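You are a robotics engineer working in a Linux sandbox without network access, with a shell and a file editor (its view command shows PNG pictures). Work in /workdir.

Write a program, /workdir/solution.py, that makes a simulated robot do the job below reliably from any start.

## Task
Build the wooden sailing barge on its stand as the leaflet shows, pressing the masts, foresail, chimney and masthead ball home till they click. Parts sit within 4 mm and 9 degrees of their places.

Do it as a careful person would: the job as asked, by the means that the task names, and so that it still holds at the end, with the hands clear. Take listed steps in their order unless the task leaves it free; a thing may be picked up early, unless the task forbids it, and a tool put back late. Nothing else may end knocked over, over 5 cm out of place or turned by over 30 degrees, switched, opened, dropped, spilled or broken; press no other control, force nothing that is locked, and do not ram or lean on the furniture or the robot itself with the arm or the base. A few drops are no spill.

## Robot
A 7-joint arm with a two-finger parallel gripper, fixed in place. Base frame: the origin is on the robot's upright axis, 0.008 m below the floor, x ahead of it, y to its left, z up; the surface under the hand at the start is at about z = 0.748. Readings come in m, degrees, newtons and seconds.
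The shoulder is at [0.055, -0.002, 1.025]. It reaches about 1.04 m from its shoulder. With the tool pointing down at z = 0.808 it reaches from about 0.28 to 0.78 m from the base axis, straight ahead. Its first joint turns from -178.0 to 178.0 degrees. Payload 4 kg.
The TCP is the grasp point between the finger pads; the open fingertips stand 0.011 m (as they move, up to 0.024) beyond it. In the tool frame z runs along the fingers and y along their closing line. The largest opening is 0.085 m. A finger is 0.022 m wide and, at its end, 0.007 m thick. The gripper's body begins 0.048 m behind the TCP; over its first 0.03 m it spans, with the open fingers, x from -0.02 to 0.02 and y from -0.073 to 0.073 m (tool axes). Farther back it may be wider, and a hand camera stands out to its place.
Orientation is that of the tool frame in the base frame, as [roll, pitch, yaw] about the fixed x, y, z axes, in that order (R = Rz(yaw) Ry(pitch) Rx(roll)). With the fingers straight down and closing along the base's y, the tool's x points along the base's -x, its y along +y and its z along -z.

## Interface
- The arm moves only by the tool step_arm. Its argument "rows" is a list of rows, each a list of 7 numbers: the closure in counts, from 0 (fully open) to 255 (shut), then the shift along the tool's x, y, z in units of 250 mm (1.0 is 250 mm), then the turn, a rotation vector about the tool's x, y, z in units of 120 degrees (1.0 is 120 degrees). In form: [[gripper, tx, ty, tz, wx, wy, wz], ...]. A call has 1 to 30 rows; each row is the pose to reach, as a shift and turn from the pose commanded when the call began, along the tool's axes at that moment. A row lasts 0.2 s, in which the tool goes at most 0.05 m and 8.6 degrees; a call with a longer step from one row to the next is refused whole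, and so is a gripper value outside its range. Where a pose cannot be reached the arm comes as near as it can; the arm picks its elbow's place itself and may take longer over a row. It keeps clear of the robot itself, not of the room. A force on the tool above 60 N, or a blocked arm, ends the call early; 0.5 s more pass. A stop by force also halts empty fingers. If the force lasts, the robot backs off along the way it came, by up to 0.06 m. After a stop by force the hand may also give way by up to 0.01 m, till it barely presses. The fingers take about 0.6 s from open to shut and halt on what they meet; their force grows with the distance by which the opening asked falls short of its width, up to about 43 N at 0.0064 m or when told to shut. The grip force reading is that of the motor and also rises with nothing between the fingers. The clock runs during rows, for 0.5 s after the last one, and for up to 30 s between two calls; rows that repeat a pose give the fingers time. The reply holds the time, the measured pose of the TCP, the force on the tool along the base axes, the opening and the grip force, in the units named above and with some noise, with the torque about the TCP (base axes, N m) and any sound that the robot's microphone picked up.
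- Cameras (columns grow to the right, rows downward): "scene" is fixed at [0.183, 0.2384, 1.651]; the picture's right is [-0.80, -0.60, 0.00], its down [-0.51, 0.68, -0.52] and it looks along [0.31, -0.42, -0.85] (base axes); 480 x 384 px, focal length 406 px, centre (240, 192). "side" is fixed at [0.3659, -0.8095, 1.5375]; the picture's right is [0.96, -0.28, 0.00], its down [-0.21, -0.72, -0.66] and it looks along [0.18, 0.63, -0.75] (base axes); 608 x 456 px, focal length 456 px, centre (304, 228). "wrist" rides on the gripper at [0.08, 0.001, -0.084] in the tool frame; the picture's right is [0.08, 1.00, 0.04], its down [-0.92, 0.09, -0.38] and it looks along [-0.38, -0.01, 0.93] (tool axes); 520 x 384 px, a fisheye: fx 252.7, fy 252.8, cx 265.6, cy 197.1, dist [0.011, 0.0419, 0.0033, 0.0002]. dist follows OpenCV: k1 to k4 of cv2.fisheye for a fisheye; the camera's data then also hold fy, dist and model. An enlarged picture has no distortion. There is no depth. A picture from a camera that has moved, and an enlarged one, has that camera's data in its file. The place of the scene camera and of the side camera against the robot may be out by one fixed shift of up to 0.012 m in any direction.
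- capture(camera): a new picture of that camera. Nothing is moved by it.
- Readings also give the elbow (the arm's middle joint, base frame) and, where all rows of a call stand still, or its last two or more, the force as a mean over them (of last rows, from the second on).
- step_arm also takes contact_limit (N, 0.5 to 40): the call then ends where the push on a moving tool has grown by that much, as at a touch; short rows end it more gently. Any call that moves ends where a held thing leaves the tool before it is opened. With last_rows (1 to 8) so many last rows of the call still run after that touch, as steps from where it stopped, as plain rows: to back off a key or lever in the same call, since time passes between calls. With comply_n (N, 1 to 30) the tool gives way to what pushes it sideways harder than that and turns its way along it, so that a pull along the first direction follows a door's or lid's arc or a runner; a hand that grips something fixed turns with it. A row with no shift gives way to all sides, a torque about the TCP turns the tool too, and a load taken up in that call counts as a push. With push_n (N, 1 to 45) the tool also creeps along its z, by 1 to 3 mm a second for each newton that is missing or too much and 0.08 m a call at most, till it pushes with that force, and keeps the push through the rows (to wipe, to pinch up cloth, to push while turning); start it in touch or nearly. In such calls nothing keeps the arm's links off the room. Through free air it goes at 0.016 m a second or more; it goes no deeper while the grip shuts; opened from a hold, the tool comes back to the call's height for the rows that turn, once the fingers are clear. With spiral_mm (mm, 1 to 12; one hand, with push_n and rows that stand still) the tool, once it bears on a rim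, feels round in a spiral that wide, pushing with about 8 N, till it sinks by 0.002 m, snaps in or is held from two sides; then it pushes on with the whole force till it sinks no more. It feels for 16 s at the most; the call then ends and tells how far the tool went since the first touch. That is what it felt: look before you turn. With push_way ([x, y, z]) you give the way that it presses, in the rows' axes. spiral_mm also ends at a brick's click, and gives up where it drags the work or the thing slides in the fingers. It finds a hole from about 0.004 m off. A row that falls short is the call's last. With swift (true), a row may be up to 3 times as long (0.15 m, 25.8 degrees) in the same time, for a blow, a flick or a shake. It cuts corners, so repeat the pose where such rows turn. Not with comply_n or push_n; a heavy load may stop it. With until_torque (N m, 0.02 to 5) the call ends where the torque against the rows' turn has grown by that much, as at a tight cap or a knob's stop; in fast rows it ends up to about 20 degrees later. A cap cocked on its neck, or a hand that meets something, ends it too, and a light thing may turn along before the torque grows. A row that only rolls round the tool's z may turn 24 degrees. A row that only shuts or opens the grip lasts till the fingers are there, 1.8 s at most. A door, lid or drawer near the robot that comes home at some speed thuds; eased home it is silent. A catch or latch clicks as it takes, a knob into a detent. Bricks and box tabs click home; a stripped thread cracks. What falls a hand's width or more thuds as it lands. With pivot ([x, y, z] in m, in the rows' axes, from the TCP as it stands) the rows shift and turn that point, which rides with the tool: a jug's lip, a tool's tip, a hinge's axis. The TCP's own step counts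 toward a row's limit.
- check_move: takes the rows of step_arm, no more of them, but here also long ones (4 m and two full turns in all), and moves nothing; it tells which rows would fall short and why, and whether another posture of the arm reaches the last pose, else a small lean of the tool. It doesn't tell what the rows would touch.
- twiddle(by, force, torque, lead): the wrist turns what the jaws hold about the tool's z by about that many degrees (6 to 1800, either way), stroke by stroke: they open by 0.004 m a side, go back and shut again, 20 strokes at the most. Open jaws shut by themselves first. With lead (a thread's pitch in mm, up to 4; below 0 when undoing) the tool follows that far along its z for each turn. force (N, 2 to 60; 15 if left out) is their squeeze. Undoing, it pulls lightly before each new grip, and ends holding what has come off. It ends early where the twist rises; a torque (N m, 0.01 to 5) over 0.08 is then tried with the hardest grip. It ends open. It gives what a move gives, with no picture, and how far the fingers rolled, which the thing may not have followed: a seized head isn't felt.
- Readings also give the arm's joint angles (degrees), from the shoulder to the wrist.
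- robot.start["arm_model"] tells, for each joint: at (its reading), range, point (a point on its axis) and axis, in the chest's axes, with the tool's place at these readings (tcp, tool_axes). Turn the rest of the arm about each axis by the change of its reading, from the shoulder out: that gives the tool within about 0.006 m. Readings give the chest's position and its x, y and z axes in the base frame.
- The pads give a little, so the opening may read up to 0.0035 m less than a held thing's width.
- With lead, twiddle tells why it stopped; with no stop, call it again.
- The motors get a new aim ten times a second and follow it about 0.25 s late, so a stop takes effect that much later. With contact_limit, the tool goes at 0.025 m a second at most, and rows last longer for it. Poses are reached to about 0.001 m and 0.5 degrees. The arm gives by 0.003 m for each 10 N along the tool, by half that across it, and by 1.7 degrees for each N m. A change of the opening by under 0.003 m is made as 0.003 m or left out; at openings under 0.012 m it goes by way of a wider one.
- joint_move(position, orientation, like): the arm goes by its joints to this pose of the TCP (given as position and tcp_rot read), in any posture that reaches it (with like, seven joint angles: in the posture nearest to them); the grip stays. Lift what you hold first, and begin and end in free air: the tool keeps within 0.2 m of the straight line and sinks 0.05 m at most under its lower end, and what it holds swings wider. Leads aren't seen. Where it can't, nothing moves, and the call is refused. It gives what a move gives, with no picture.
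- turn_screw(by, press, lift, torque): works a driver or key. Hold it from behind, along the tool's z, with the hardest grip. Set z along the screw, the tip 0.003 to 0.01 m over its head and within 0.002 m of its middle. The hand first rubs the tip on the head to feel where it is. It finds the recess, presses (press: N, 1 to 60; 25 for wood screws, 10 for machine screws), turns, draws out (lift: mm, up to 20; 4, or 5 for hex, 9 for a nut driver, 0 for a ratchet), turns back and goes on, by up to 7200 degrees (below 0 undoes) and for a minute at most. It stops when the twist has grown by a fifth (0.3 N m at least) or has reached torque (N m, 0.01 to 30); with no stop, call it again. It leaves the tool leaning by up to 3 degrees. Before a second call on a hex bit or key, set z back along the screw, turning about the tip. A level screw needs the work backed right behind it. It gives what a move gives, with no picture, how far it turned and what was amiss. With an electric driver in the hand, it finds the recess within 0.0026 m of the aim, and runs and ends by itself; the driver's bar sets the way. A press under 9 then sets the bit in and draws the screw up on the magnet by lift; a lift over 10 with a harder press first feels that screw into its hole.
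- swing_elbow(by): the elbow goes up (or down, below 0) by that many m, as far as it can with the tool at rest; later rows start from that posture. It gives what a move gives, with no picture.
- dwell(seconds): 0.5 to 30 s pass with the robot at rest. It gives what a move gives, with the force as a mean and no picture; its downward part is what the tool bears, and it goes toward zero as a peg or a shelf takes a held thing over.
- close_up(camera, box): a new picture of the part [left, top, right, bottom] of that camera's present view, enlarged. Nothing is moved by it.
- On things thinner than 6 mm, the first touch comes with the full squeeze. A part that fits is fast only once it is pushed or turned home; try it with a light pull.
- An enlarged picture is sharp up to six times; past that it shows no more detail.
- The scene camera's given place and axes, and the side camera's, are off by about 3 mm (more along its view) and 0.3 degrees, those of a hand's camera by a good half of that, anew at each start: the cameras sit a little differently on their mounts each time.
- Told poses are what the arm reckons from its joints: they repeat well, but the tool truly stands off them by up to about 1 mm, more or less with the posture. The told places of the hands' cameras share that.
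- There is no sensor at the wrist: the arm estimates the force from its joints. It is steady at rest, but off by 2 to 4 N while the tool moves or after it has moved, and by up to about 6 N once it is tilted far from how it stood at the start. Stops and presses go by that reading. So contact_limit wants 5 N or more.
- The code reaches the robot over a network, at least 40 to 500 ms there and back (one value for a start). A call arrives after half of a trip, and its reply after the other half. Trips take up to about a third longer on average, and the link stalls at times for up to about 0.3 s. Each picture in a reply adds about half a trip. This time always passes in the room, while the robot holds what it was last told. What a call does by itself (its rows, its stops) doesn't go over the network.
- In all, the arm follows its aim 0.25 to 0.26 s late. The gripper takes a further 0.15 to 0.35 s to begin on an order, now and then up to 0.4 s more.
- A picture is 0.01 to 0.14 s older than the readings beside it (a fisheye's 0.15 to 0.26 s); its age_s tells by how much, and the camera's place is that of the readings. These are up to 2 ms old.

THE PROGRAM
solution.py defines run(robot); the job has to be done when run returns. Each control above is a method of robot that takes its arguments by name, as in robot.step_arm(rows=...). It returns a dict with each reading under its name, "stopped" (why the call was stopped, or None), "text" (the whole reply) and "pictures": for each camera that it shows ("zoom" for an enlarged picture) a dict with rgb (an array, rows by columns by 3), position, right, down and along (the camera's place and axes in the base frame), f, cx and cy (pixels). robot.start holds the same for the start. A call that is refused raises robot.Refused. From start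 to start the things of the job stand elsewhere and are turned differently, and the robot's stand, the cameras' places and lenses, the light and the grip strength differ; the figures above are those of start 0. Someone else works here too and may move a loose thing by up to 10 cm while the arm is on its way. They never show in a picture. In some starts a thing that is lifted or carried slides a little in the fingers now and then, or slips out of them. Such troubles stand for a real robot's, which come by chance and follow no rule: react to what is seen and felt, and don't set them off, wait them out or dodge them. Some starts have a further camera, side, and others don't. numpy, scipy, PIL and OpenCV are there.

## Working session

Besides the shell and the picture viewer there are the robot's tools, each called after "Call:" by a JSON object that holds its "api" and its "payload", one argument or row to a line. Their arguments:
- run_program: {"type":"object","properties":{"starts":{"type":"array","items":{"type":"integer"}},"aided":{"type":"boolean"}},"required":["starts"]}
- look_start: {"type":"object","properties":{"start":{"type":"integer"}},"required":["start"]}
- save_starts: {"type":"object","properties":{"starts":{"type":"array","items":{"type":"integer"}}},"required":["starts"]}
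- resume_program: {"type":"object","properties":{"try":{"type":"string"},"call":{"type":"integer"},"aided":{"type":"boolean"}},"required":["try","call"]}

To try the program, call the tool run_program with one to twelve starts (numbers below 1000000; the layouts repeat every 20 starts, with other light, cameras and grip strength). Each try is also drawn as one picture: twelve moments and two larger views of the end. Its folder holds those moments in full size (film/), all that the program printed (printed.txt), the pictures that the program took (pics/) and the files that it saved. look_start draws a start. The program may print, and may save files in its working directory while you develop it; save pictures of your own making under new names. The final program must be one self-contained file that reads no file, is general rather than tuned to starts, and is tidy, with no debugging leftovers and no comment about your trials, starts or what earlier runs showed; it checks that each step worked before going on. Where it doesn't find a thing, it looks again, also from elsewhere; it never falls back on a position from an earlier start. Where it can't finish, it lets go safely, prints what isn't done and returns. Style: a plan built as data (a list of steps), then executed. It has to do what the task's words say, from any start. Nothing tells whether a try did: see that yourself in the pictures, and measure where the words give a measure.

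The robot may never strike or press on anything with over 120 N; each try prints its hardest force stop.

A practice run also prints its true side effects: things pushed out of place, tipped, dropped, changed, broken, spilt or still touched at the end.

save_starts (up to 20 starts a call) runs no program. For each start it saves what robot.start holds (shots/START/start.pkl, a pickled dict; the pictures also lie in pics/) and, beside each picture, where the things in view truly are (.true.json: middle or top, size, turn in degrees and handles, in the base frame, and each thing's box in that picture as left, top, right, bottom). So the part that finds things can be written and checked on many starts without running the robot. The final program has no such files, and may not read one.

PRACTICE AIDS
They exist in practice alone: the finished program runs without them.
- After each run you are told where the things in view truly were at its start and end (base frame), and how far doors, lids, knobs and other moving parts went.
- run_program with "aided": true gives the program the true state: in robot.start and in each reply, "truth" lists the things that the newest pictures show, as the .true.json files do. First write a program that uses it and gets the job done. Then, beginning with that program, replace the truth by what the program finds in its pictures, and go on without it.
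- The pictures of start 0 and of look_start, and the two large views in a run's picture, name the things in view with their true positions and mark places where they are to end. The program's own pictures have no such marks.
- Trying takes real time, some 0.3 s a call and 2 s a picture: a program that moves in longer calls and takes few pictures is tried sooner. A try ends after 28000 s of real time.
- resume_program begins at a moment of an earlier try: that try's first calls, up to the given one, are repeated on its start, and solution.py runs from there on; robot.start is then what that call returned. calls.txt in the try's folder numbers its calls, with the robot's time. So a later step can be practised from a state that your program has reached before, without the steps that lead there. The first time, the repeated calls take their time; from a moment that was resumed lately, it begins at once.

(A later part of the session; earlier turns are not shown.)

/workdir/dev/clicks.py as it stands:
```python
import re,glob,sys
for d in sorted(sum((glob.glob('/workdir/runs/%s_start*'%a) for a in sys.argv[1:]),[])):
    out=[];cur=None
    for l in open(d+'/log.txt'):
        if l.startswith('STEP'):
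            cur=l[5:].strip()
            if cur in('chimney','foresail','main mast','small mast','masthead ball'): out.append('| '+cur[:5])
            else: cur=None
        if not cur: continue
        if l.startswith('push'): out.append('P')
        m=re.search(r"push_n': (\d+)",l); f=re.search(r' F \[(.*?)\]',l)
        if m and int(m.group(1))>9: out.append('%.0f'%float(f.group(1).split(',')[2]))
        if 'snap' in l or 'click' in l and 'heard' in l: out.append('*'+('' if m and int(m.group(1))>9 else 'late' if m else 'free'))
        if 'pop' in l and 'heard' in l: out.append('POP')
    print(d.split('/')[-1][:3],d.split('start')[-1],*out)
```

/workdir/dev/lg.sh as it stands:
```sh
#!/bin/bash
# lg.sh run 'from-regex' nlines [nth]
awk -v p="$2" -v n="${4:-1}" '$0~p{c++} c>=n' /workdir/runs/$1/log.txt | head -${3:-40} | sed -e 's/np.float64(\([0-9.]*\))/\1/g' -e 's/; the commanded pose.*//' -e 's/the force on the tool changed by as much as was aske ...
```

Call:
{"api": "run_program", "payload": {
  "starts": [58,59,61,65,70,77,42,46,48,51,52,55]
}}

```text
start 58: the program ran to its end; ended at 1142 s after 595 calls; force stops 0; side effects: none; picture: runs/025_start58/film.png
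truly, at the start (base frame, m): rudder middle [0.438, 0.209, 0.772], turned -10.0 degrees; leeboard middle [0.515, 0.311, 0.766], turned 176.0 degrees; leeboard middle [0.64, -0.272, 0.768], turned 87.0 degrees; deck cabin middle [0.605, 0.165, 0.775], turned -49.0 degrees; long hatch cover middle [0.434, -0.18, 0.764], turned 35.0 degrees; toy barrel middle [0.597, -0.044, 0.77], turned 109.0 degrees; toy barrel middle [0.601, 0.093, 0.77], turned 61.0 degrees; toy barrel middle [0.584, -0.34, 0.77], turned -17.0 degrees; toy barrel middle [0.462, -0.046, 0.762], turned -24.0 degrees; short hatch cover middle [0.392, 0.104, 0.764], turned 77.0 degrees; lifebuoy middle [0.604, -0.194, 0.764], turned -132.0 degrees; windlass middle [0.542, 0.073, 0.768], turned 56.0 degrees; topsail middle [0.685, 0.27, 0.773], turned -159.0 degrees; stove chimney middle [0.492, 0.264, 0.765], turned -119.0 degrees; small mast middle [0.777, 0.28, 0.811], turned -89.0 degrees; main mast middle [0.787, -0.261, 0.847], turned -89.0 degrees
truly, at the end (base frame, m): rudder middle [0.696, 0.175, 0.803], turned -89.0 degrees; leeboard middle [0.655, 0.015, 0.803], turned -89.0 degrees; leeboard middle [0.742, 0.016, 0.803], turned -89.0 degrees; deck cabin middle [0.698, 0.089, 0.827], turned 91.0 degrees; long hatch cover middle [0.699, 0.014, 0.825], turned -89.0 degrees; toy barrel middle [0.7, 0.003, 0.838], turned -171.0 degrees; toy barrel middle [0.7, -0.021, 0.838], turned 178.0 degrees; toy barrel middle [0.699, 0.05, 0.838], turned 73.0 degrees; toy barrel middle [0.699, 0.026, 0.838], turned 126.0 degrees; short hatch cover middle [0.7, -0.087, 0.825], turned 91.0 degrees; lifebuoy middle [0.7, -0.087, 0.832], turned 31.0 degrees; windlass middle [0.701, -0.126, 0.82],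 turned -89.0 degrees; topsail middle [0.699, -0.011, 0.962], turned -89.0 degrees; stove chimney middle [0.698, 0.089, 0.846], turned 32.0 degrees; small mast middle [0.696, 0.153, 0.864], turned -88.0 degrees; main mast middle [0.696, 0.002, 0.9], turned -86.0 degrees
The barge is built.
calls 595 real 1849 cpu 165

start 59: the program ran to its end; ended at 1016 s after 597 calls; force stops 0; side effects: none; picture: runs/025_start59/film.png
truly, at the start (base frame, m): rudder middle [0.452, 0.095, 0.752], turned -7.0 degrees; leeboard middle [0.448, 0.259, 0.744], turned 164.0 degrees; leeboard middle [0.51, -0.258, 0.741], turned 19.0 degrees; deck cabin middle [0.578, 0.259, 0.754], turned -71.0 degrees; long hatch cover middle [0.484, -0.158, 0.749], turned -40.0 degrees; toy barrel middle [0.464, -0.05, 0.742], turned 171.0 degrees; toy barrel middle [0.505, 0.064, 0.75], turned 2.0 degrees; toy barrel middle [0.533, -0.365, 0.742], turned -28.0 degrees; toy barrel middle [0.548, 0.016, 0.75], turned -6.0 degrees; short hatch cover middle [0.408, 0.003, 0.744], turned -119.0 degrees; lifebuoy middle [0.645, -0.297, 0.744], turned 70.0 degrees; windlass middle [0.611, -0.39, 0.74], turned -140.0 degrees; topsail middle [0.802, 0.113, 0.752], turned -144.0 degrees; stove chimney middle [0.541, 0.314, 0.738], turned -41.0 degrees; small mast middle [0.752, 0.242, 0.788], turned -84.0 degrees; main mast middle [0.806, -0.262, 0.822], turned -84.0 degrees
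truly, at the end (base frame, m): rudder middle [0.689, 0.139, 0.781], turned -84.0 degrees; leeboard middle [0.664, -0.014, 0.781], turned -84.0 degrees; leeboard middle [0.745, -0.005, 0.781], turned -84.0 degrees; deck cabin middle [0.697, 0.059, 0.803], turned 96.0 degrees; long hatch cover middle [0.705, -0.01, 0.801], turned 96.0 degrees; toy barrel middle [0.701, 0.023, 0.813], turned -58.0 degrees; toy barrel middle [0.704, 0.002, 0.813], turned 17.0 degrees; toy barrel middle [0.706, -0.02, 0.813], turned -126.0 degrees; toy barrel middle [0.708, -0.042, 0.813], turned 79.0 degrees; short hatch cover middle [0.715, -0.106, 0.801], turned -84.0 degrees; lifebuoy middle [0.645, -0.297, 0.744], turned 70.0 degrees; windlass middle [0.719, -0.141, 0.797], turned 96.0 degrees; topsail middle [0.417, -0.332, 0.744], turned 44.0 degrees; stove chimney middle [0.572, 0.123, 0.746], turned -1.0 degrees; small mast middle [0.752, 0.242, 0.788], turned -84.0 degrees; main mast middle [0.806, -0.262, 0.822], turned -84.0 degrees
TROUBLE barrel it slipped out of the fingers
TROUBLE barrel it slipped out of the fingers
Stopped at the barrel: it is not to be found.
Not done: barrel, lifebuoy, chimney, foresail, main mast, small mast, topsail, masthead ball.
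calls 597 real 1463 cpu 121

start 61: the program ran to its end; ended at 1050 s after 721 calls; force stops 0; side effects: none; picture: runs/025_start61/film.png
truly, at the start (base frame, m): rudder middle [0.602, 0.03, 0.774], turned 71.0 degrees; leeboard middle [0.518, 0.064, 0.756], turned -141.0 degrees; leeboard middle [0.592, -0.312, 0.76], turned 160.0 degrees; deck cabin middle [0.576, 0.19, 0.767], turned 114.0 degrees; long hatch cover middle [0.61, -0.076, 0.766], turned -134.0 degrees; toy barrel middle [0.51, -0.173, 0.754], turned 60.0 degrees; toy barrel middle [0.609, -0.243, 0.763], turned 174.0 degrees; toy barrel middle [0.409, -0.21, 0.754], turned -115.0 degrees; toy barrel middle [0.459, -0.108, 0.754], turned 104.0 degrees; short hatch cover middle [0.535, -0.245, 0.765], turned 39.0 degrees; lifebuoy middle [0.603, -0.382, 0.757], turned -87.0 degrees; windlass middle [0.509, -0.345, 0.758], turned 93.0 degrees; topsail middle [0.725, 0.126, 0.766], turned -161.0 degrees; stove chimney middle [0.526, 0.211, 0.75], turned -91.0 degrees; small mast middle [0.824, 0.167, 0.803], turned -92.0 degrees; main mast middle [0.801, -0.363, 0.838], turned -92.0 degrees
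truly, at the end (base frame, m): rudder middle [0.751, 0.071, 0.795], turned -96.0 degrees; leeboard middle [0.693, -0.081, 0.795], turned -96.0 degrees; leeboard middle [0.778, -0.09, 0.795], turned -96.0 degrees; deck cabin middle [0.742, -0.014, 0.818], turned -96.0 degrees; long hatch cover middle [0.735, -0.087, 0.817], turned 84.0 degrees; toy barrel middle [0.736, -0.075, 0.829], turned -20.0 degrees; toy barrel middle [0.731, -0.121, 0.829], turned 49.0 degrees; toy barrel middle [0.738, -0.053, 0.829], turned 98.0 degrees; toy barrel middle [0.733, -0.098, 0.829], turned -123.0 degrees; short hatch cover middle [0.726, -0.186, 0.816], turned -95.0 degrees; lifebuoy middle [0.726, -0.186, 0.823], turned -65.0 degrees; windlass middle [0.723, -0.223, 0.812], turned -95.0 degrees; topsail middle [0.732, -0.111, 0.95], turned -94.0 degrees; stove chimney middle [0.742, -0.014, 0.837], turned 11.0 degrees; small mast middle [0.748, 0.049, 0.855], turned -95.0 degrees; main mast middle [0.732, -0.099, 0.89], turned -93.0 degrees
TROUBLE barrel the fingers did not close on it squarely
TROUBLE barrel it is no longer where it was
The barge is built.
calls 721 real 1747 cpu 135

start 65: the program ran to its end; ended at 1053 s after 644 calls; force stops 0; side effects: none; picture: runs/025_start65/film.png
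truly, at the start (base frame, m): rudder middle [0.57, 0.086, 0.77], turned 114.0 degrees; leeboard middle [0.494, 0.098, 0.753], turned 46.0 degrees; leeboard middle [0.654, -0.361, 0.757], turned 26.0 degrees; deck cabin middle [0.534, 0.251, 0.76], turned -1.0 degrees; long hatch cover middle [0.393, -0.182, 0.754], turned 83.0 degrees; toy barrel middle [0.63, -0.005, 0.76], turned 50.0 degrees; toy barrel middle [0.494, -0.065, 0.751], turned 98.0 degrees; toy barrel middle [0.456, -0.122, 0.751], turned 122.0 degrees; toy barrel middle [0.531, -0.36, 0.751], turned -9.0 degrees; short hatch cover middle [0.541, -0.182, 0.762], turned 15.0 degrees; lifebuoy middle [0.6, -0.211, 0.754], turned -155.0 degrees; windlass middle [0.584, -0.462, 0.75], turned -113.0 degrees; topsail middle [0.696, 0.134, 0.762], turned 40.0 degrees; stove chimney middle [0.481, 0.192, 0.747], turned 3.0 degrees; small mast middle [0.764, 0.183, 0.799], turned -84.0 degrees; main mast middle [0.82, -0.325, 0.832], turned -84.0 degrees
truly, at the end (base frame, m): rudder middle [0.712, 0.078, 0.791], turned -85.0 degrees; leeboard middle [0.683, -0.076, 0.791], turned -85.0 degrees; leeboard middle [0.765, -0.069, 0.791], turned -85.0 degrees; deck cabin middle [0.719, -0.003, 0.813], turned -85.0 degrees; long hatch cover middle [0.724, -0.073, 0.811], turned -85.0 degrees; toy barrel middle [0.723, -0.063, 0.824], turned -27.0 degrees; toy barrel middle [0.722, -0.04, 0.824], turned 40.0 degrees; toy barrel middle [0.725, -0.084, 0.824], turned 112.0 degrees; toy barrel middle [0.728, -0.106, 0.824], turned -80.0 degrees; short hatch cover middle [0.733, -0.17, 0.811], turned -85.0 degrees; lifebuoy middle [0.733, -0.169, 0.818], turned 96.0 degrees; windlass middle [0.735, -0.205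, 0.807], turned -85.0 degrees; topsail middle [0.726, -0.097, 0.94], turned -85.0 degrees; stove chimney middle [0.719, -0.003, 0.831], turned 20.0 degrees; small mast middle [0.713, 0.057, 0.848], turned -85.0 degrees; main mast middle [0.725, -0.085, 0.882], turned -85.0 degrees
TROUBLE starboard leeboard it is no longer where it was
The barge is built.
calls 644 real 1659 cpu 140

start 70: the program ran to its end; ended at 1162 s after 792 calls; force stops 0; side effects: none; picture: runs/025_start70/film.png
truly, at the start (base frame, m): rudder middle [0.598, -0.01, 0.77], turned 60.0 degrees; leeboard middle [0.525, 0.15, 0.754], turned 180.0 degrees; leeboard middle [0.539, -0.333, 0.758], turned -173.0 degrees; deck cabin middle [0.49, 0.032, 0.761], turned 70.0 degrees; long hatch cover middle [0.483, -0.091, 0.761], turned -25.0 degrees; toy barrel middle [0.391, -0.158, 0.752], turned -75.0 degrees; toy barrel middle [0.533, -0.012, 0.76], turned -169.0 degrees; toy barrel middle [0.453, -0.335, 0.752], turned -175.0 degrees; toy barrel middle [0.503, -0.514, 0.752], turned -152.0 degrees; short hatch cover middle [0.373, -0.237, 0.754], turned -165.0 degrees; lifebuoy middle [0.489, -0.401, 0.754], turned -114.0 degrees; windlass middle [0.567, -0.232, 0.758], turned 171.0 degrees; topsail middle [0.755, 0.039, 0.763], turned -44.0 degrees; stove chimney middle [0.642, 0.208, 0.748], turned -162.0 degrees; small mast middle [0.778, 0.102, 0.798], turned -94.0 degrees; main mast middle [0.743, -0.4, 0.831], turned -94.0 degrees
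truly, at the end (base frame, m): rudder middle [0.698, 0.013, 0.79], turned -94.0 degrees; leeboard middle [0.648, -0.133, 0.791], turned -94.0 degrees; leeboard middle [0.729, -0.138, 0.791], turned -94.0 degrees; deck cabin middle [0.693, -0.068, 0.812], turned -94.0 degrees; long hatch cover middle [0.689, -0.137, 0.811], turned -94.0 degrees; toy barrel middle [0.689, -0.148, 0.823], turned -24.0 degrees; toy barrel middle [0.692, -0.104, 0.823], turned 27.0 degrees; toy barrel middle [0.687, -0.17, 0.823], turned -143.0 degrees; toy barrel middle [0.69, -0.126, 0.823], turned -91.0 degrees; short hatch cover middle [0.683, -0.232, 0.81], turned -94.0 degrees; lifebuoy middle [0.684, -0.232, 0.817], turned 10.0 degrees; windlass middle [0.68, -0.267, 0.806], turned 86.0 degrees; topsail middle [0.686, -0.16, 0.937], turned -92.0 degrees; stove chimney middle [0.693, -0.068, 0.83], turned 10.0 degrees; small mast middle [0.697, -0.008, 0.847], turned -94.0 degrees; main mast middle [0.688, -0.148, 0.881], turned -94.0 degrees
TROUBLE starboard leeboard it is no longer where it was
TROUBLE foresail it does not click home
The barge is built.
calls 792 real 2168 cpu 139

start 77: the program ran to its end; ended at 1026 s after 601 calls; force stops 0; side effects: none; picture: runs/025_start77/film.png
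truly, at the start (base frame, m): rudder middle [0.454, 0.078, 0.77], turned 64.0 degrees; leeboard middle [0.582, 0.048, 0.766], turned -18.0 degrees; leeboard middle [0.477, -0.288, 0.759], turned 1.0 degrees; deck cabin middle [0.503, 0.148, 0.764], turned -5.0 degrees; long hatch cover middle [0.433, -0.047, 0.763], turned 150.0 degrees; toy barrel middle [0.473, -0.201, 0.76], turned -145.0 degrees; toy barrel middle [0.506, -0.359, 0.768], turned 118.0 degrees; toy barrel middle [0.602, -0.401, 0.768], turned 111.0 degrees; toy barrel middle [0.609, -0.151, 0.768], turned 113.0 degrees; short hatch cover middle [0.594, -0.092, 0.771], turned -7.0 degrees; lifebuoy middle [0.537, -0.219, 0.762], turned 67.0 degrees; windlass middle [0.461, -0.144, 0.758], turned -98.0 degrees; topsail middle [0.681, 0.137, 0.771], turned 3.0 degrees; stove chimney middle [0.55, 0.218, 0.764], turned 149.0 degrees; small mast middle [0.79, 0.136, 0.807], turned -94.0 degrees; main mast middle [0.758, -0.366, 0.84], turned -94.0 degrees
truly, at the end (base frame, m): rudder middle [0.733, 0.044, 0.799], turned -100.0 degrees; leeboard middle [0.667, -0.095, 0.799], turned -100.0 degrees; leeboard middle [0.747, -0.109, 0.799], turned -100.0 degrees; deck cabin middle [0.719, -0.035, 0.821], turned -100.0 degrees; long hatch cover middle [0.707, -0.103, 0.819], turned -100.0 degrees; toy barrel middle [0.713, -0.07, 0.831], turned -35.0 degrees; toy barrel middle [0.71, -0.092, 0.831], turned -68.0 degrees; toy barrel middle [0.706, -0.113, 0.831], turned 147.0 degrees; toy barrel middle [0.702, -0.135, 0.831], turned -151.0 degrees; short hatch cover middle [0.69, -0.196, 0.819], turned -100.0 degrees; lifebuoy middle [0.69, -0.197, 0.825], turned 26.0 degrees; windlass middle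 [0.684, -0.231, 0.815], turned 80.0 degrees; topsail middle [0.702, -0.126, 0.946], turned -100.0 degrees; stove chimney middle [0.719, -0.035, 0.838], turned 20.0 degrees; small mast middle [0.729, 0.024, 0.855], turned -100.0 degrees; main mast middle [0.704, -0.114, 0.889], turned -99.0 degrees
The barge is built.
calls 601 real 1565 cpu 87

start 42: the program ran to its end; ended at 1684 s after 873 calls; force stops 0; side effects: none; picture: runs/025_start42/film.png
truly, at the start (base frame, m): rudder middle [0.4, 0.256, 0.76], turned -86.0 degrees; leeboard middle [0.439, 0.225, 0.755], turned 103.0 degrees; leeboard middle [0.421, -0.297, 0.75], turned 73.0 degrees; deck cabin middle [0.483, 0.37, 0.754], turned 156.0 degrees; long hatch cover middle [0.445, 0.057, 0.761], turned 81.0 degrees; toy barrel middle [0.354, -0.06, 0.75], turned -6.0 degrees; toy barrel middle [0.42, -0.177, 0.747], turned -75.0 degrees; toy barrel middle [0.375, -0.181, 0.75], turned 167.0 degrees; toy barrel middle [0.374, 0.015, 0.75], turned 127.0 degrees; short hatch cover middle [0.427, -0.104, 0.757], turned -137.0 degrees; lifebuoy middle [0.365, 0.106, 0.743], turned 98.0 degrees; windlass middle [0.479, -0.355, 0.748], turned -60.0 degrees; topsail middle [0.737, 0.05, 0.76], turned -107.0 degrees; stove chimney middle [0.377, 0.196, 0.746], turned 40.0 degrees; small mast middle [0.702, 0.27, 0.797], turned -88.0 degrees; main mast middle [0.718, -0.241, 0.83], turned -88.0 degrees
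truly, at the end (base frame, m): rudder middle [0.638, 0.174, 0.789], turned -93.0 degrees; leeboard middle [0.59, 0.025, 0.789], turned -93.0 degrees; leeboard middle [0.673, 0.021, 0.789], turned -93.0 degrees; deck cabin middle [0.635, 0.093, 0.811], turned -91.0 degrees; long hatch cover middle [0.632, 0.022, 0.81], turned 87.0 degrees; toy barrel middle [0.631, -0.011, 0.822], turned -55.0 degrees; toy barrel middle [0.634, 0.055, 0.822], turned -92.0 degrees; toy barrel middle [0.633, 0.033, 0.822], turned 61.0 degrees; toy barrel middle [0.632, 0.011, 0.822], turned 39.0 degrees; short hatch cover middle [0.627, -0.074, 0.809], turned -93.0 degrees; lifebuoy middle [0.628, -0.075, 0.816], turned 25.0 degrees; windlass middle [0.626, -0.11, 0.805], turned -92.0 degrees; topsail middle [0.52, -0.07, 0.76], turned 0.0 degrees; stove chimney middle [0.635, 0.093, 0.829], turned 24.0 degrees; small mast middle [0.636, 0.153, 0.846], turned -90.0 degrees; main mast middle [0.629, 0.01, 0.881], turned -90.0 degrees
TROUBLE port leeboard it is no longer where it was
TROUBLE windlass it is no longer where it was
TROUBLE barrel the fingers did not close on it squarely
TROUBLE barrel the fingers did not close on it squarely
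TROUBLE barrel the fingers did not close on it squarely
TROUBLE barrel it did not stay on its seat
TROUBLE topsail there is no room to grasp it
TROUBLE topsail there is no room to grasp it
TROUBLE topsail there is no room to grasp it
TROUBLE topsail there is no room to grasp it
TROUBLE topsail there is no room to grasp it
TROUBLE topsail there is no room to grasp it
TROUBLE topsail there is no room to grasp it
Stopped at the topsail: there is no room to grasp it.
Not done: topsail, masthead ball.
calls 873 real 2397 cpu 274

start 46: the program ran to its end; ended at 1126 s after 621 calls; force stops 0; side effects: none; picture: runs/025_start46/film.png
truly, at the start (base frame, m): rudder middle [0.581, 0.142, 0.774], turned 168.0 degrees; leeboard middle [0.598, 0.075, 0.76], turned 4.0 degrees; leeboard middle [0.455, -0.388, 0.756], turned -17.0 degrees; deck cabin middle [0.511, 0.059, 0.767], turned 158.0 degrees; long hatch cover middle [0.448, -0.199, 0.763], turned 156.0 degrees; toy barrel middle [0.402, -0.111, 0.754], turned 49.0 degrees; toy barrel middle [0.415, -0.047, 0.754], turned 71.0 degrees; toy barrel middle [0.494, -0.337, 0.763], turned -44.0 degrees; toy barrel middle [0.533, -0.333, 0.763], turned -102.0 degrees; short hatch cover middle [0.592, -0.384, 0.765], turned -53.0 degrees; lifebuoy middle [0.472, -0.493, 0.748], turned -10.0 degrees; windlass middle [0.565, -0.446, 0.761], turned -56.0 degrees; topsail middle [0.686, 0.083, 0.766], turned 148.0 degrees; stove chimney middle [0.45, 0.185, 0.75], turned 65.0 degrees; small mast middle [0.76, 0.124, 0.803], turned -91.0 degrees; main mast middle [0.75, -0.401, 0.837], turned -91.0 degrees
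truly, at the end (base frame, m): rudder middle [0.693, 0.028, 0.795], turned -95.0 degrees; leeboard middle [0.636, -0.123, 0.795], turned -95.0 degrees; leeboard middle [0.72, -0.131, 0.795], turned -95.0 degrees; deck cabin middle [0.685, -0.056, 0.818], turned 86.0 degrees; long hatch cover middle [0.679, -0.127, 0.816], turned -95.0 degrees; toy barrel middle [0.68, -0.116, 0.829], turned -164.0 degrees; toy barrel middle [0.678, -0.139, 0.829], turned -148.0 degrees; toy barrel middle [0.682, -0.094, 0.829], turned -158.0 degrees; toy barrel middle [0.676, -0.161, 0.829], turned 117.0 degrees; short hatch cover middle [0.669, -0.226, 0.816], turned 85.0 degrees; lifebuoy middle [0.67, -0.226, 0.822], turned 144.0 degrees; windlass middle [0.666, -0.263, 0.811], turned -95.0 degrees; topsail middle [0.675, -0.152, 0.948], turned -94.0 degrees; stove chimney middle [0.685, -0.056, 0.836], turned 11.0 degrees; small mast middle [0.69, 0.006, 0.854], turned -94.0 degrees; main mast middle [0.675, -0.14, 0.889], turned -93.0 degrees
The barge is built.
calls 621 real 1761 cpu 92

start 48: the program ran to its end; ended at 1126 s after 636 calls; force stops 0; side effects: none; picture: runs/025_start48/film.png
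truly, at the start (base frame, m): rudder middle [0.671, 0.081, 0.763], turned -59.0 degrees; leeboard middle [0.49, 0.096, 0.741], turned 8.0 degrees; leeboard middle [0.594, -0.489, 0.75], turned -172.0 degrees; deck cabin middle [0.695, 0.158, 0.757], turned -131.0 degrees; long hatch cover middle [0.558, -0.066, 0.756], turned 161.0 degrees; toy barrel middle [0.535, -0.22, 0.753], turned 38.0 degrees; toy barrel middle [0.48, -0.222, 0.744], turned -179.0 degrees; toy barrel middle [0.567, -0.136, 0.753], turned 107.0 degrees; toy barrel middle [0.512, -0.171, 0.741], turned -92.0 degrees; short hatch cover middle [0.42, -0.42, 0.746], turned 96.0 degrees; lifebuoy middle [0.647, -0.371, 0.746], turned 45.0 degrees; windlass middle [0.439, -0.325, 0.742], turned -54.0 degrees; topsail middle [0.755, 0.115, 0.755], turned -1.0 degrees; stove chimney middle [0.577, 0.191, 0.748], turned 60.0 degrees; small mast middle [0.837, 0.132, 0.793], turned -94.0 degrees; main mast middle [0.799, -0.402, 0.828], turned -94.0 degrees
truly, at the end (base frame, m): rudder middle [0.755, 0.037, 0.785], turned -96.0 degrees; leeboard middle [0.696, -0.116, 0.785], turned -96.0 degrees; leeboard middle [0.782, -0.125, 0.785], turned -96.0 degrees; deck cabin middle [0.746, -0.048, 0.808], turned -96.0 degrees; long hatch cover middle [0.739, -0.122, 0.807], turned 84.0 degrees; toy barrel middle [0.739, -0.134, 0.819], turned -45.0 degrees; toy barrel middle [0.741, -0.111, 0.819], turned -124.0 degrees; toy barrel middle [0.736, -0.157, 0.819], turned -27.0 degrees; toy barrel middle [0.743, -0.088, 0.819], turned 9.0 degrees; short hatch cover middle [0.729, -0.222, 0.806], turned -95.0 degrees; lifebuoy middle [0.729, -0.222, 0.813], turned 68.0 degrees; windlass middle [0.725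, -0.26, 0.802], turned 84.0 degrees; topsail middle [0.736, -0.147, 0.941], turned -95.0 degrees; stove chimney middle [0.746, -0.048, 0.827], turned 11.0 degrees; small mast middle [0.753, 0.014, 0.845], turned -96.0 degrees; main mast middle [0.739, -0.134, 0.881], turned -97.0 degrees
TROUBLE port leeboard it is no longer where it was
TROUBLE barrel it is no longer where it was
The barge is built.
calls 636 real 1916 cpu 133

start 51: the program ran to its end; ended at 1111 s after 652 calls; force stops 0; side effects: none; picture: runs/025_start51/film.png
truly, at the start (base frame, m): rudder middle [0.6, 0.193, 0.778], turned 29.0 degrees; leeboard middle [0.489, 0.137, 0.753], turned 151.0 degrees; leeboard middle [0.583, -0.312, 0.764], turned 12.0 degrees; deck cabin middle [0.518, 0.055, 0.769], turned 51.0 degrees; long hatch cover middle [0.459, -0.068, 0.762], turned -87.0 degrees; toy barrel middle [0.646, -0.063, 0.767], turned -130.0 degrees; toy barrel middle [0.658, -0.308, 0.767], turned 26.0 degrees; toy barrel middle [0.633, -0.099, 0.767], turned 32.0 degrees; toy barrel middle [0.576, -0.178, 0.767], turned 33.0 degrees; short hatch cover middle [0.591, -0.028, 0.77], turned 60.0 degrees; lifebuoy middle [0.613, -0.206, 0.761], turned 173.0 degrees; windlass middle [0.569, -0.463, 0.757], turned -162.0 degrees; topsail middle [0.732, 0.095, 0.77], turned 3.0 degrees; stove chimney middle [0.637, 0.098, 0.763], turned -173.0 degrees; small mast middle [0.802, 0.177, 0.807], turned -84.0 degrees; main mast middle [0.853, -0.339, 0.841], turned -84.0 degrees
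truly, at the end (base frame, m): rudder middle [0.746, 0.073, 0.799], turned -87.0 degrees; leeboard middle [0.711, -0.082, 0.799], turned -87.0 degrees; leeboard middle [0.795, -0.078, 0.799], turned -87.0 degrees; deck cabin middle [0.75, -0.01, 0.821], turned 93.0 degrees; long hatch cover middle [0.753, -0.081, 0.82], turned -87.0 degrees; toy barrel middle [0.752, -0.047, 0.832], turned -38.0 degrees; toy barrel middle [0.755, -0.114, 0.832], turned -58.0 degrees; toy barrel middle [0.753, -0.07, 0.832], turned -160.0 degrees; toy barrel middle [0.754, -0.092, 0.832], turned -143.0 degrees; short hatch cover middle [0.757, -0.178, 0.819], turned -87.0 degrees; lifebuoy middle [0.758, -0.178, 0.826], turned 136.0 degrees; windlass middle [0.759, -0.215, 0.815], turned 93.0 degrees; topsail middle [0.752, -0.105, 0.95], turned -85.0 degrees; stove chimney middle [0.75, -0.01, 0.839], turned 16.0 degrees; small mast middle [0.746, 0.052, 0.857], turned -85.0 degrees; main mast middle [0.751, -0.093, 0.892], turned -85.0 degrees
TROUBLE topsail it slipped out of the fingers
TROUBLE short hatch cover the fingers did not close on it squarely
TROUBLE short hatch cover it is no longer where it was
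The barge is built.
calls 652 real 1847 cpu 104

start 52: the program ran to its end; ended at 1080 s after 591 calls; force stops 0; side effects: none; picture: runs/025_start52/film.png
truly, at the start (base frame, m): rudder middle [0.495, 0.319, 0.779], turned -84.0 degrees; leeboard middle [0.415, 0.283, 0.754], turned 107.0 degrees; leeboard middle [0.516, -0.192, 0.764], turned -159.0 degrees; deck cabin middle [0.503, 0.377, 0.77], turned 169.0 degrees; long hatch cover middle [0.48, 0.13, 0.771], turned -102.0 degrees; toy barrel middle [0.525, 0.069, 0.768], turned 88.0 degrees; toy barrel middle [0.451, 0.008, 0.76], turned 69.0 degrees; toy barrel middle [0.405, -0.245, 0.76], turned 82.0 degrees; toy barrel middle [0.479, -0.314, 0.76], turned 91.0 degrees; short hatch cover middle [0.576, -0.006, 0.771], turned 157.0 degrees; lifebuoy middle [0.414, -0.086, 0.754], turned 67.0 degrees; windlass middle [0.591, -0.196, 0.767], turned -52.0 degrees; topsail middle [0.636, 0.248, 0.771], turned -166.0 degrees; stove chimney middle [0.428, 0.158, 0.756], turned -97.0 degrees; small mast middle [0.726, 0.307, 0.808], turned -85.0 degrees; main mast middle [0.768, -0.211, 0.842], turned -85.0 degrees
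truly, at the end (base frame, m): rudder middle [0.654, 0.202, 0.8], turned -85.0 degrees; leeboard middle [0.627, 0.045, 0.8], turned -85.0 degrees; deck cabin middle [0.661, 0.12, 0.822], turned -86.0 degrees; long hatch cover middle [0.669, 0.048, 0.821], turned -85.0 degrees; toy barrel middle [0.673, 0.015, 0.833], turned -54.0 degrees; toy barrel middle [0.666, 0.083, 0.833], turned -175.0 degrees; toy barrel middle [0.67, 0.038, 0.833], turned -96.0 degrees; toy barrel middle [0.668, 0.06, 0.833], turned -24.0 degrees; short hatch cover middle [0.678, -0.049, 0.82], turned 95.0 degrees; lifebuoy middle [0.678, -0.049, 0.827], turned -142.0 degrees; windlass middle [0.682, -0.086, 0.816], turned -85.0 degrees; topsail middle [0.673, 0.024, 0.952], turned -87.0 degrees; stove chimney middle [0.661, 0.12, 0.84], turned 15.0 degrees; small mast middle [0.656, 0.18, 0.858], turned -85.0 degrees; main mast middle [0.67, 0.036, 0.893], turned -85.0 degrees; foresail middle [0.68, -0.072, 0.868], turned -86.0 degrees
The barge is built.
calls 591 real 1766 cpu 88

start 55: the program ran to its end; ended at 998 s after 578 calls; force stops 0; side effects: none; picture: runs/025_start55/film.png
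truly, at the start (base frame, m): rudder middle [0.473, 0.149, 0.774], turned 145.0 degrees; leeboard middle [0.519, 0.281, 0.761], turned -139.0 degrees; leeboard middle [0.547, -0.296, 0.761], turned -106.0 degrees; deck cabin middle [0.381, 0.217, 0.759], turned -90.0 degrees; long hatch cover middle [0.331, -0.113, 0.758], turned -121.0 degrees; toy barrel middle [0.419, 0.08, 0.755], turned 148.0 degrees; toy barrel middle [0.405, -0.121, 0.755], turned 33.0 degrees; toy barrel middle [0.422, -0.048, 0.755], turned 21.0 degrees; toy barrel middle [0.461, -0.107, 0.764], turned -117.0 degrees; short hatch cover middle [0.399, 0.01, 0.758], turned 40.0 degrees; lifebuoy middle [0.517, -0.176, 0.758], turned -112.0 degrees; windlass middle [0.42, -0.322, 0.757], turned -63.0 degrees; topsail middle [0.706, 0.159, 0.766], turned -46.0 degrees; stove chimney middle [0.543, 0.163, 0.76], turned 155.0 degrees; small mast middle [0.745, 0.208, 0.803], turned -93.0 degrees; main mast middle [0.719, -0.307, 0.837], turned -93.0 degrees
truly, at the end (base frame, m): rudder middle [0.673, 0.115, 0.795], turned -94.0 degrees; leeboard middle [0.62, -0.034, 0.795], turned -94.0 degrees; leeboard middle [0.703, -0.04, 0.795], turned -94.0 degrees; deck cabin middle [0.667, 0.033, 0.817], turned -93.0 degrees; long hatch cover middle [0.662, -0.038, 0.816], turned -94.0 degrees; toy barrel middle [0.663, -0.026, 0.828], turned 5.0 degrees; toy barrel middle [0.661, -0.049, 0.828], turned 90.0 degrees; toy barrel middle [0.665, -0.005, 0.828], turned 148.0 degrees; toy barrel middle [0.659, -0.072, 0.828], turned 40.0 degrees; short hatch cover middle [0.654, -0.135, 0.815], turned 86.0 degrees; lifebuoy middle [0.654, -0.135, 0.822], turned -141.0 degrees; windlass middle [0.652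, -0.171, 0.811], turned 86.0 degrees; topsail middle [0.656, -0.063, 0.946], turned -89.0 degrees; stove chimney middle [0.667, 0.033, 0.835], turned 15.0 degrees; small mast middle [0.671, 0.093, 0.853], turned -94.0 degrees; main mast middle [0.66, -0.05, 0.887], turned -94.0 degrees
The barge is built.
calls 578 real 1654 cpu 115
```

```bash
cd /workdir && cp -r src /tmp/src_025 && for s in 58 61 65 70 77 42 46 48 51 52 55; do echo "== $s"; awk '/^STEP/{st=$2$3} /^refind/{print st, $0} /^host/{h=$0} END{print h}' runs/025_start$s/log.txt | cut -c1-150; done; python3 dev/clicks.py 025 | cut -c1-250
```

```text
== 58
foresail refind board 0.72 [ 1.32 -0.45 -0.  ] 0.05
foresail refind hull 0.85 [ 1.86 -1.93 -0.01] 1.49
smallmast refind board 0.74 [-0.5   0.48 -0.  ] 0.03
smallmast refind hull 0.88 [-1.42 -3.77 -0.01] 1.64
topsail refind board 0.73 [ 0.17 -0.54 -0.  ] 0.02
topsail refind hull 0.76 [-0.19  0.04 -0.01] 0.08
topsail refind board 0.71 [ 0.12  0.3  -0.  ] 0.00
topsail refind hull 0.75 [-0.09 -0.11 -0.01] 0.01
topsail refind board 0.74 [ 0.12  0.03 -0.  ] 0.01
topsail refind hull 0.85 [ 0.24  0.17 -0.01] 0.02
topsail refind board 0.76 [-0.72  0.21 -0.  ] 0.02
topsail refind hull 0.87 [ 0.06 -0.07 -0.01] 0.07
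host main mast [0.74 0.3  0.33] [-0.08 -0.29  0.  ] boat [ 0.   -4.46 -0.03]
== 61
lifebuoy refind board 0.79 [ 1.41 -1.14 -0.  ] 0.03
lifebuoy refind hull 0.90 [-0.21  0.33 -0.  ] 0.04
mainmast refind board 0.83 [-0.16  0.84 -0.  ] 0.02
mainmast refind hull 0.92 [-1.65  2.24  0.  ] 1.47
smallmast refind board 0.82 [ 0.09  0.28 -0.  ] 0.00
smallmast refind hull 0.88 [-1.15 -3.67 -0.  ] 1.81
topsail refind board 0.83 [-0.37 -0.45 -0.  ] 0.00
topsail refind hull 0.90 [0.01 0.14 0.  ] 0.13
topsail refind board 0.82 [ 0.5  -0.11 -0.  ] 0.03
topsail refind hull 0.87 [ 0.  -0.1 -0. ] 0.12
topsail refind board 0.81 [ 0.15  0.05 -0.  ] 0.01
topsail refind hull 0.87 [-0.01 -0.18  0.  ] 0.01
host main mast [0.65 0.53 0.48] [ 0.75 -0.64  0.  ] boat [-2.76 -0.17  0.01]
== 65
foresail refind board 0.73 [ 0.37 -0.35 -0.  ] 0.03
foresail refind hull 0.78 [ 0.88  6.33 -0.01] 1.07
topsail refind board 0.72 [ 0.88 -0.37 -0.  ] 0.01
topsail refind hull 0.72 [-1.08  0.07 -0.  ] 0.00
host main mast [0.65 0.59 0.26] [ 1.14 -0.33  0.  ] boat [ 0.06  7.01 -0.01]
== 70
foresail refind board 0.82 [ 1.06  0.18 -0.  ] 0.00
foresail refind hull 0.84 [ 0.56  6.27 -0.01] 1.04
foresail refind board 0.81 [-0.22  0.04 -0.  ] 0.03
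foresail refind hull 0.79 [ 0.14 -2.95  0.  ] 2.01
host main mast [0.68 0.66 0.45] [ 0.13  0.62 -0.  ] boat [-0.54  0.16 -0.  ]
== 77
longhatch refind board 0.69 [ 0.38 -0.7  -0.  ] 0.06
longhatch refind hull 0.60 [-11.38   0.27  -0.01] 0.14
foresail refind board 0.74 [ 1.98  2.94 -0.  ] 0.02
foresail refind hull 0.87 [ 1.93  3.55 -0.  ] 0.57
mainmast refind board 0.75 [-0.23 -0.11 -0.  ] 0.01
mainmast refind hull 0.93 [-1.15  4.56 -0.  ] 2.79
smallmast refind board 0.76 [-0.06 -0.14 -0.  ] 0.01
smallmast refind hull 0.91 [-2.01 -4.35  0.  ] 3.21
host main mast [0.76 0.41 0.42] [-0.27  0.17  0.  ] boat [-4.39  1.16  0.  ]
== 42
longhatch refind board 0.80 [ 1.14 -0.43 -0.  ] 0.01
longhatch refind hull 0.84 [-0.27 -2.12 -0.  ] 0.93
foresail refind board 0.78 [ 0.67  1.21 -0.  ] 0.01
foresail refind hull 0.81 [ 0.33  3.72 -0.01] 0.68
smallmast refind board 0.82 [-0.77  0.18 -0.  ] 0.01
smallmast refind hull 0.83 [-3.63 -6.93  0.01] 4.60
host hull [0.18 0.17 0.13] [ 0.35  0.85 -0.  ] boat [-2.96  2.08 -0.  ]
== 46
mainmast refind board 0.79 [ 0.48 -0.48 -0.  ] 0.02
mainmast refind hull 0.89 [-0.34  1.05 -0.  ] 0.84
smallmast refind board 0.79 [ 0.31  0.43 -0.  ] 0.00
smallmast refind hull 0.87 [-2.37 -4.74  0.  ] 3.28
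host main mast [0.68 0.63 0.65] [ 0.19 -0.11  0.  ] boat [-3.82 -1.8  -0.  ]
== 48
smallmast refind board 0.78 [ 0.63 -0.46 -0.  ] 0.01
smallmast refind hull 0.85 [-1.31 -2.43  0.  ] 1.79
host main mast [0.7  0.66 0.27] [-0.13  1.59  0.  ] boat [-2.64 -2.08  0.  ]
== 51
mainmast refind board 0.68 [ 0.58 -0.74  0.  ] 0.05
mainmast refind hull 0.90 [-0.08  1.8  -0.  ] 1.16
smallmast refind board 0.71 [0.66 0.04 0.  ] 0.00
smallmast refind hull 0.92 [-1.13 -3.16  0.  ] 2.09
mastheadball refind board 0.75 [-0.48  0.09 -0.  ] 0.04
mastheadball refind hull 0.91 [ 0.41 -1.15  0.  ] 0.16
host main mast [0.65 0.6  0.39] [-0.3  -0.13  0.  ] boat [-2.34  0.31  0.  ]
== 52
foresail refind board 0.84 [ 0.23  0.29 -0.  ] 0.02
foresail refind hull 0.84 [ 1.39 -1.79  0.01] 1.58
topsail refind board 0.83 [ 0.37 -0.24 -0.  ] 0.04
topsail refind hull 0.82 [ 0.8  -1.81  0.01] 1.01
topsail refind board 0.83 [-0.15  0.12 -0.  ] 0.02
topsail refind hull 0.81 [ 0.02 -0.17  0.  ] 0.07
host main mast [0.77 0.34 0.74] [-0.12 -0.15 -0.  ] boat [-0.4  -2.62  0.02]
== 55
foresail refind board 0.80 [ 0.6  -0.26 -0.  ] 0.01
foresail refind hull 0.85 [-0.86  4.12 -0.  ] 1.31
host main mast [0.82 0.8  0.77] [0.09 0.02 0.  ] boat [-1.93  4.5  -0.  ]
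025 42 | chimn 13 19 24 * | fores 13 19 25 30 * | main  12 18 * | small 13 19 *
025 46 | chimn 14 20 24 32 * | fores 10 16 23 * | main  13 18 * | small 13 18 24 * | masth 12 19 24 *
025 48 | chimn 12 19 P 12 18 * | fores 12 * | main  11 18 * | small 11 19 24 * | masth 11 18 25 31 37 5 P 12 17 24 *
025 51 | chimn 12 * | fores 11 18 * | main  13 20 24 30 * | small 11 19 24 30 * | masth 11 20 25 31 3 P 11 19 25 30 *
025 52 | chimn 13 20 * | fores 11 19 26 * | main  12 18 * | small 13 18 * | masth 10 18 25 30 38 44 45 46 P 12 19 25 32 *
025 55 | chimn 13 18 * | fores 12 17 24 27 * | main  11 * | small 11 * | masth 11 19 24 P 12 21 26 *
025 58 | chimn 13 19 * | fores 13 19 * | main  12 19 24 30 * | small 13 19 25 30 * | masth 12 *
025 59
025 61 | chimn 12 20 25 * | fores 11 * | main  12 18 * | small 13 19 * | masth 11 19 24 31 *
025 65 | chimn 13 * | fores 11 17 24 31 38 * | main  12 * | small 12 * | masth 11 19 *
025 70 | chimn 13 * | fores 13 19 24 30 36 P 13 19 25 31 P 12 19 25 31 13 18 24 30 P 12 18 26 31 38 *late | main  12 19 * | small 12 18 * | masth 12 18 *
025 77 | chimn 12 * | fores 10 18 25 30 * | main  12 19 * | small 12 20 * | masth 12 20 *
```

View /workdir/runs/025_start77/film.png

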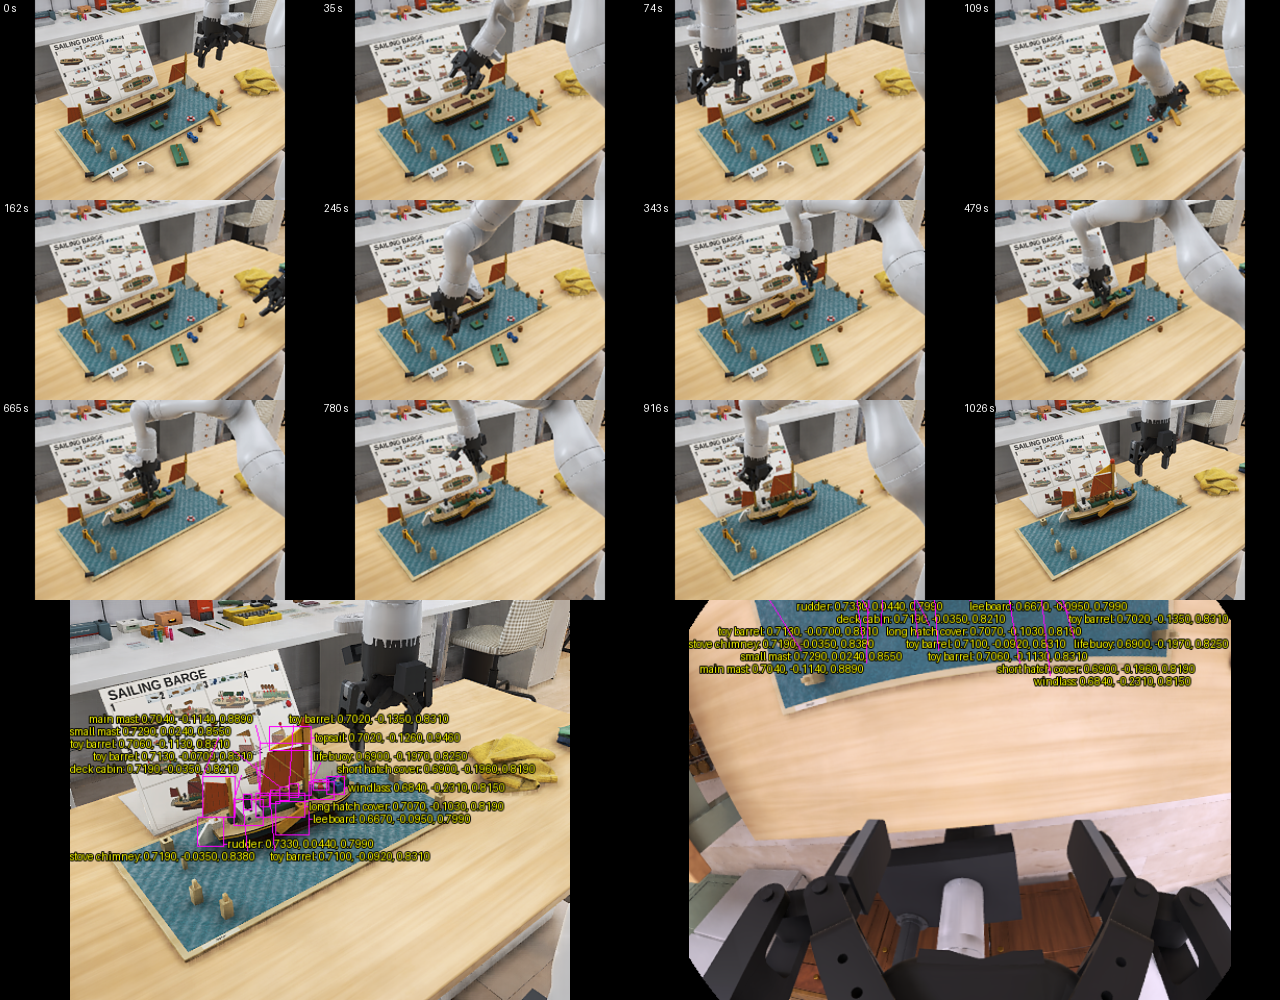

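```bash
cd /workdir && for d in runs/018_*; do echo -n "${d#runs/018_} "; awk '/^STEP/{st=$2$3} /^refind hull/{printf "%s:%s ", st, $NF} /^host/{h=$0} END{sub(/.*boat/,"",h); print h}' $d/log.txt | cut -c1-200; done; python3 dev/clicks.py 018 | cut -c1-250; dev/lg.sh 025_start77 '^insert small mast' 12
```

```text
start40 topsail:0.05 topsail:0.13  [-0.38  1.35 -0.01]
start41 lifebuoy:0.21 foresail:0.72 foresail:0.11  [-27.86   0.35  -0.03]
start43 topsail:0.08  [ 0.15 -0.21 -0.  ]
start44  [-0.2 -0.3  0. ]
start45 foresail:0.49  [-28.04   0.62  -0.03]
start47  [ 0.26  0.25 -0.  ]
start49 lifebuoy:0.05  [-1.05  1.21 -0.  ]
start50 lifebuoy:0.45  [-0.74  2.02  0.  ]
start53 lifebuoy:0.06  [-0.69 -0.   -0.  ]
start54  [-0.53 -1.13 -0.  ]
start56 foresail:0.60  [-0.33  2.89 -0.  ]
start57  [-0.   -0.13 -0.  ]
018 40 | chimn 13 * | fores P 14 * | main  *free | small 13 * | masth 13 18 *
018 41 | chimn 12 * | fores P 12 P 13 19 25 30 P 13 19 25 31 P 13 19 25
018 43 | chimn 12 18 * | fores P 13 * | main  12 18 * | small 12 * | masth 13 *
018 44 | chimn 14 * | fores P 13 * | main  *free | small 13 * | masth 13 19 24 28 *
018 45 | chimn *free | fores P 13 19 25 30 P 13 19 25 31 P 13 19 24 31 P 13 19 24 30
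018 47 | chimn 13 * | fores P 13 19 * | main  *free | small 13 * | masth 12 *
018 49 | chimn 13 19 * | fores P 13 18 25 30 36 * | main  13 19 24 30 * | small 13 18 24 * | masth 12 *
018 50 | chimn 13 * | fores P 12 P P P P
018 53 | chimn 13 19 23 P 12 19 25 * | fores P 13 * | main  *free | small 12 * | masth 13 *
018 54 | chimn 13 19 25 30 * | fores P 13 18 * | main  13 * | small 13 * | masth 12 18 25 31 *
018 56 | chimn 13 20 25 30 * | fores P 13 * | main  13 19 25 * | small 12 * | masth 12 19 25 30 *
018 57 | chimn 14 * | fores P 13 18 * | main  12 * | small P P P P P P
insert small mast off [0.49 0.31 1.67]
 #528 sa 4 {'push_n': 13} t 910.20 [716.4 -1.5 922.3] F [-3.2,0.6,12.3] op 7.0 j [7,42,12,69,-7,54,-3] mF[-3.16,0.29,10.07]
 #529 sa 25 {'push_n': 19} t 915.80 [718.3 -0.2 920.7] F [-3.7,-0.1,19.9] op 7.7 j [7,42,12,71,-7,51,-3] mF[-3.32,0.2,19.05] heard: snap
 #530 sa 8 {'push_n': 4} t 918.00 [717.6 -0.3 920.8] F [1.9,-0.1,3.9] op 7.7 j [7,42,12,71,-7,52,-3] mF[1.24,-0.26,6.2]
 #531 sa 3 t 920.10 [717.6 -0.2 920.9] F [0.2,-1.3,0.0] op 19.2 j [7,42,12,71,-7,52,-3] mF[0.2,-1.31,-0.01]
 #532 sa 6 t 922.00 [704. -0.3 959.9] F [-1.5,-0.4,-1.2] op 19.2 j [7,39,12,68,-6,58,-4] mF[-1.43,-0.37,-0.95]
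 #533 sa 3 t 924.00 [704. -0.3 959.7] F [-1.5,-0.5,-1.2] op 84.8 j [7,39,12,68,-6,58,-4] mF[-1.51,-0.44,-1.19]
 #534 close_up wrist
host hull [0.19 0.22 0.17] [0.44 1.77 0. ] boat [-3.97 6.54 -0. ]
 #535 sa 10 t 927.00 [651. -109.1 1093.6] F [-0.8,0.8,0.0] op 84.8 j [-5,33,12,53,-8,84,4] mF[-0.94,0.03,-0.08]
 #536 close_up wrist
refind board 0.76 [-0.06 -0.14 -0. ] 0.01
```

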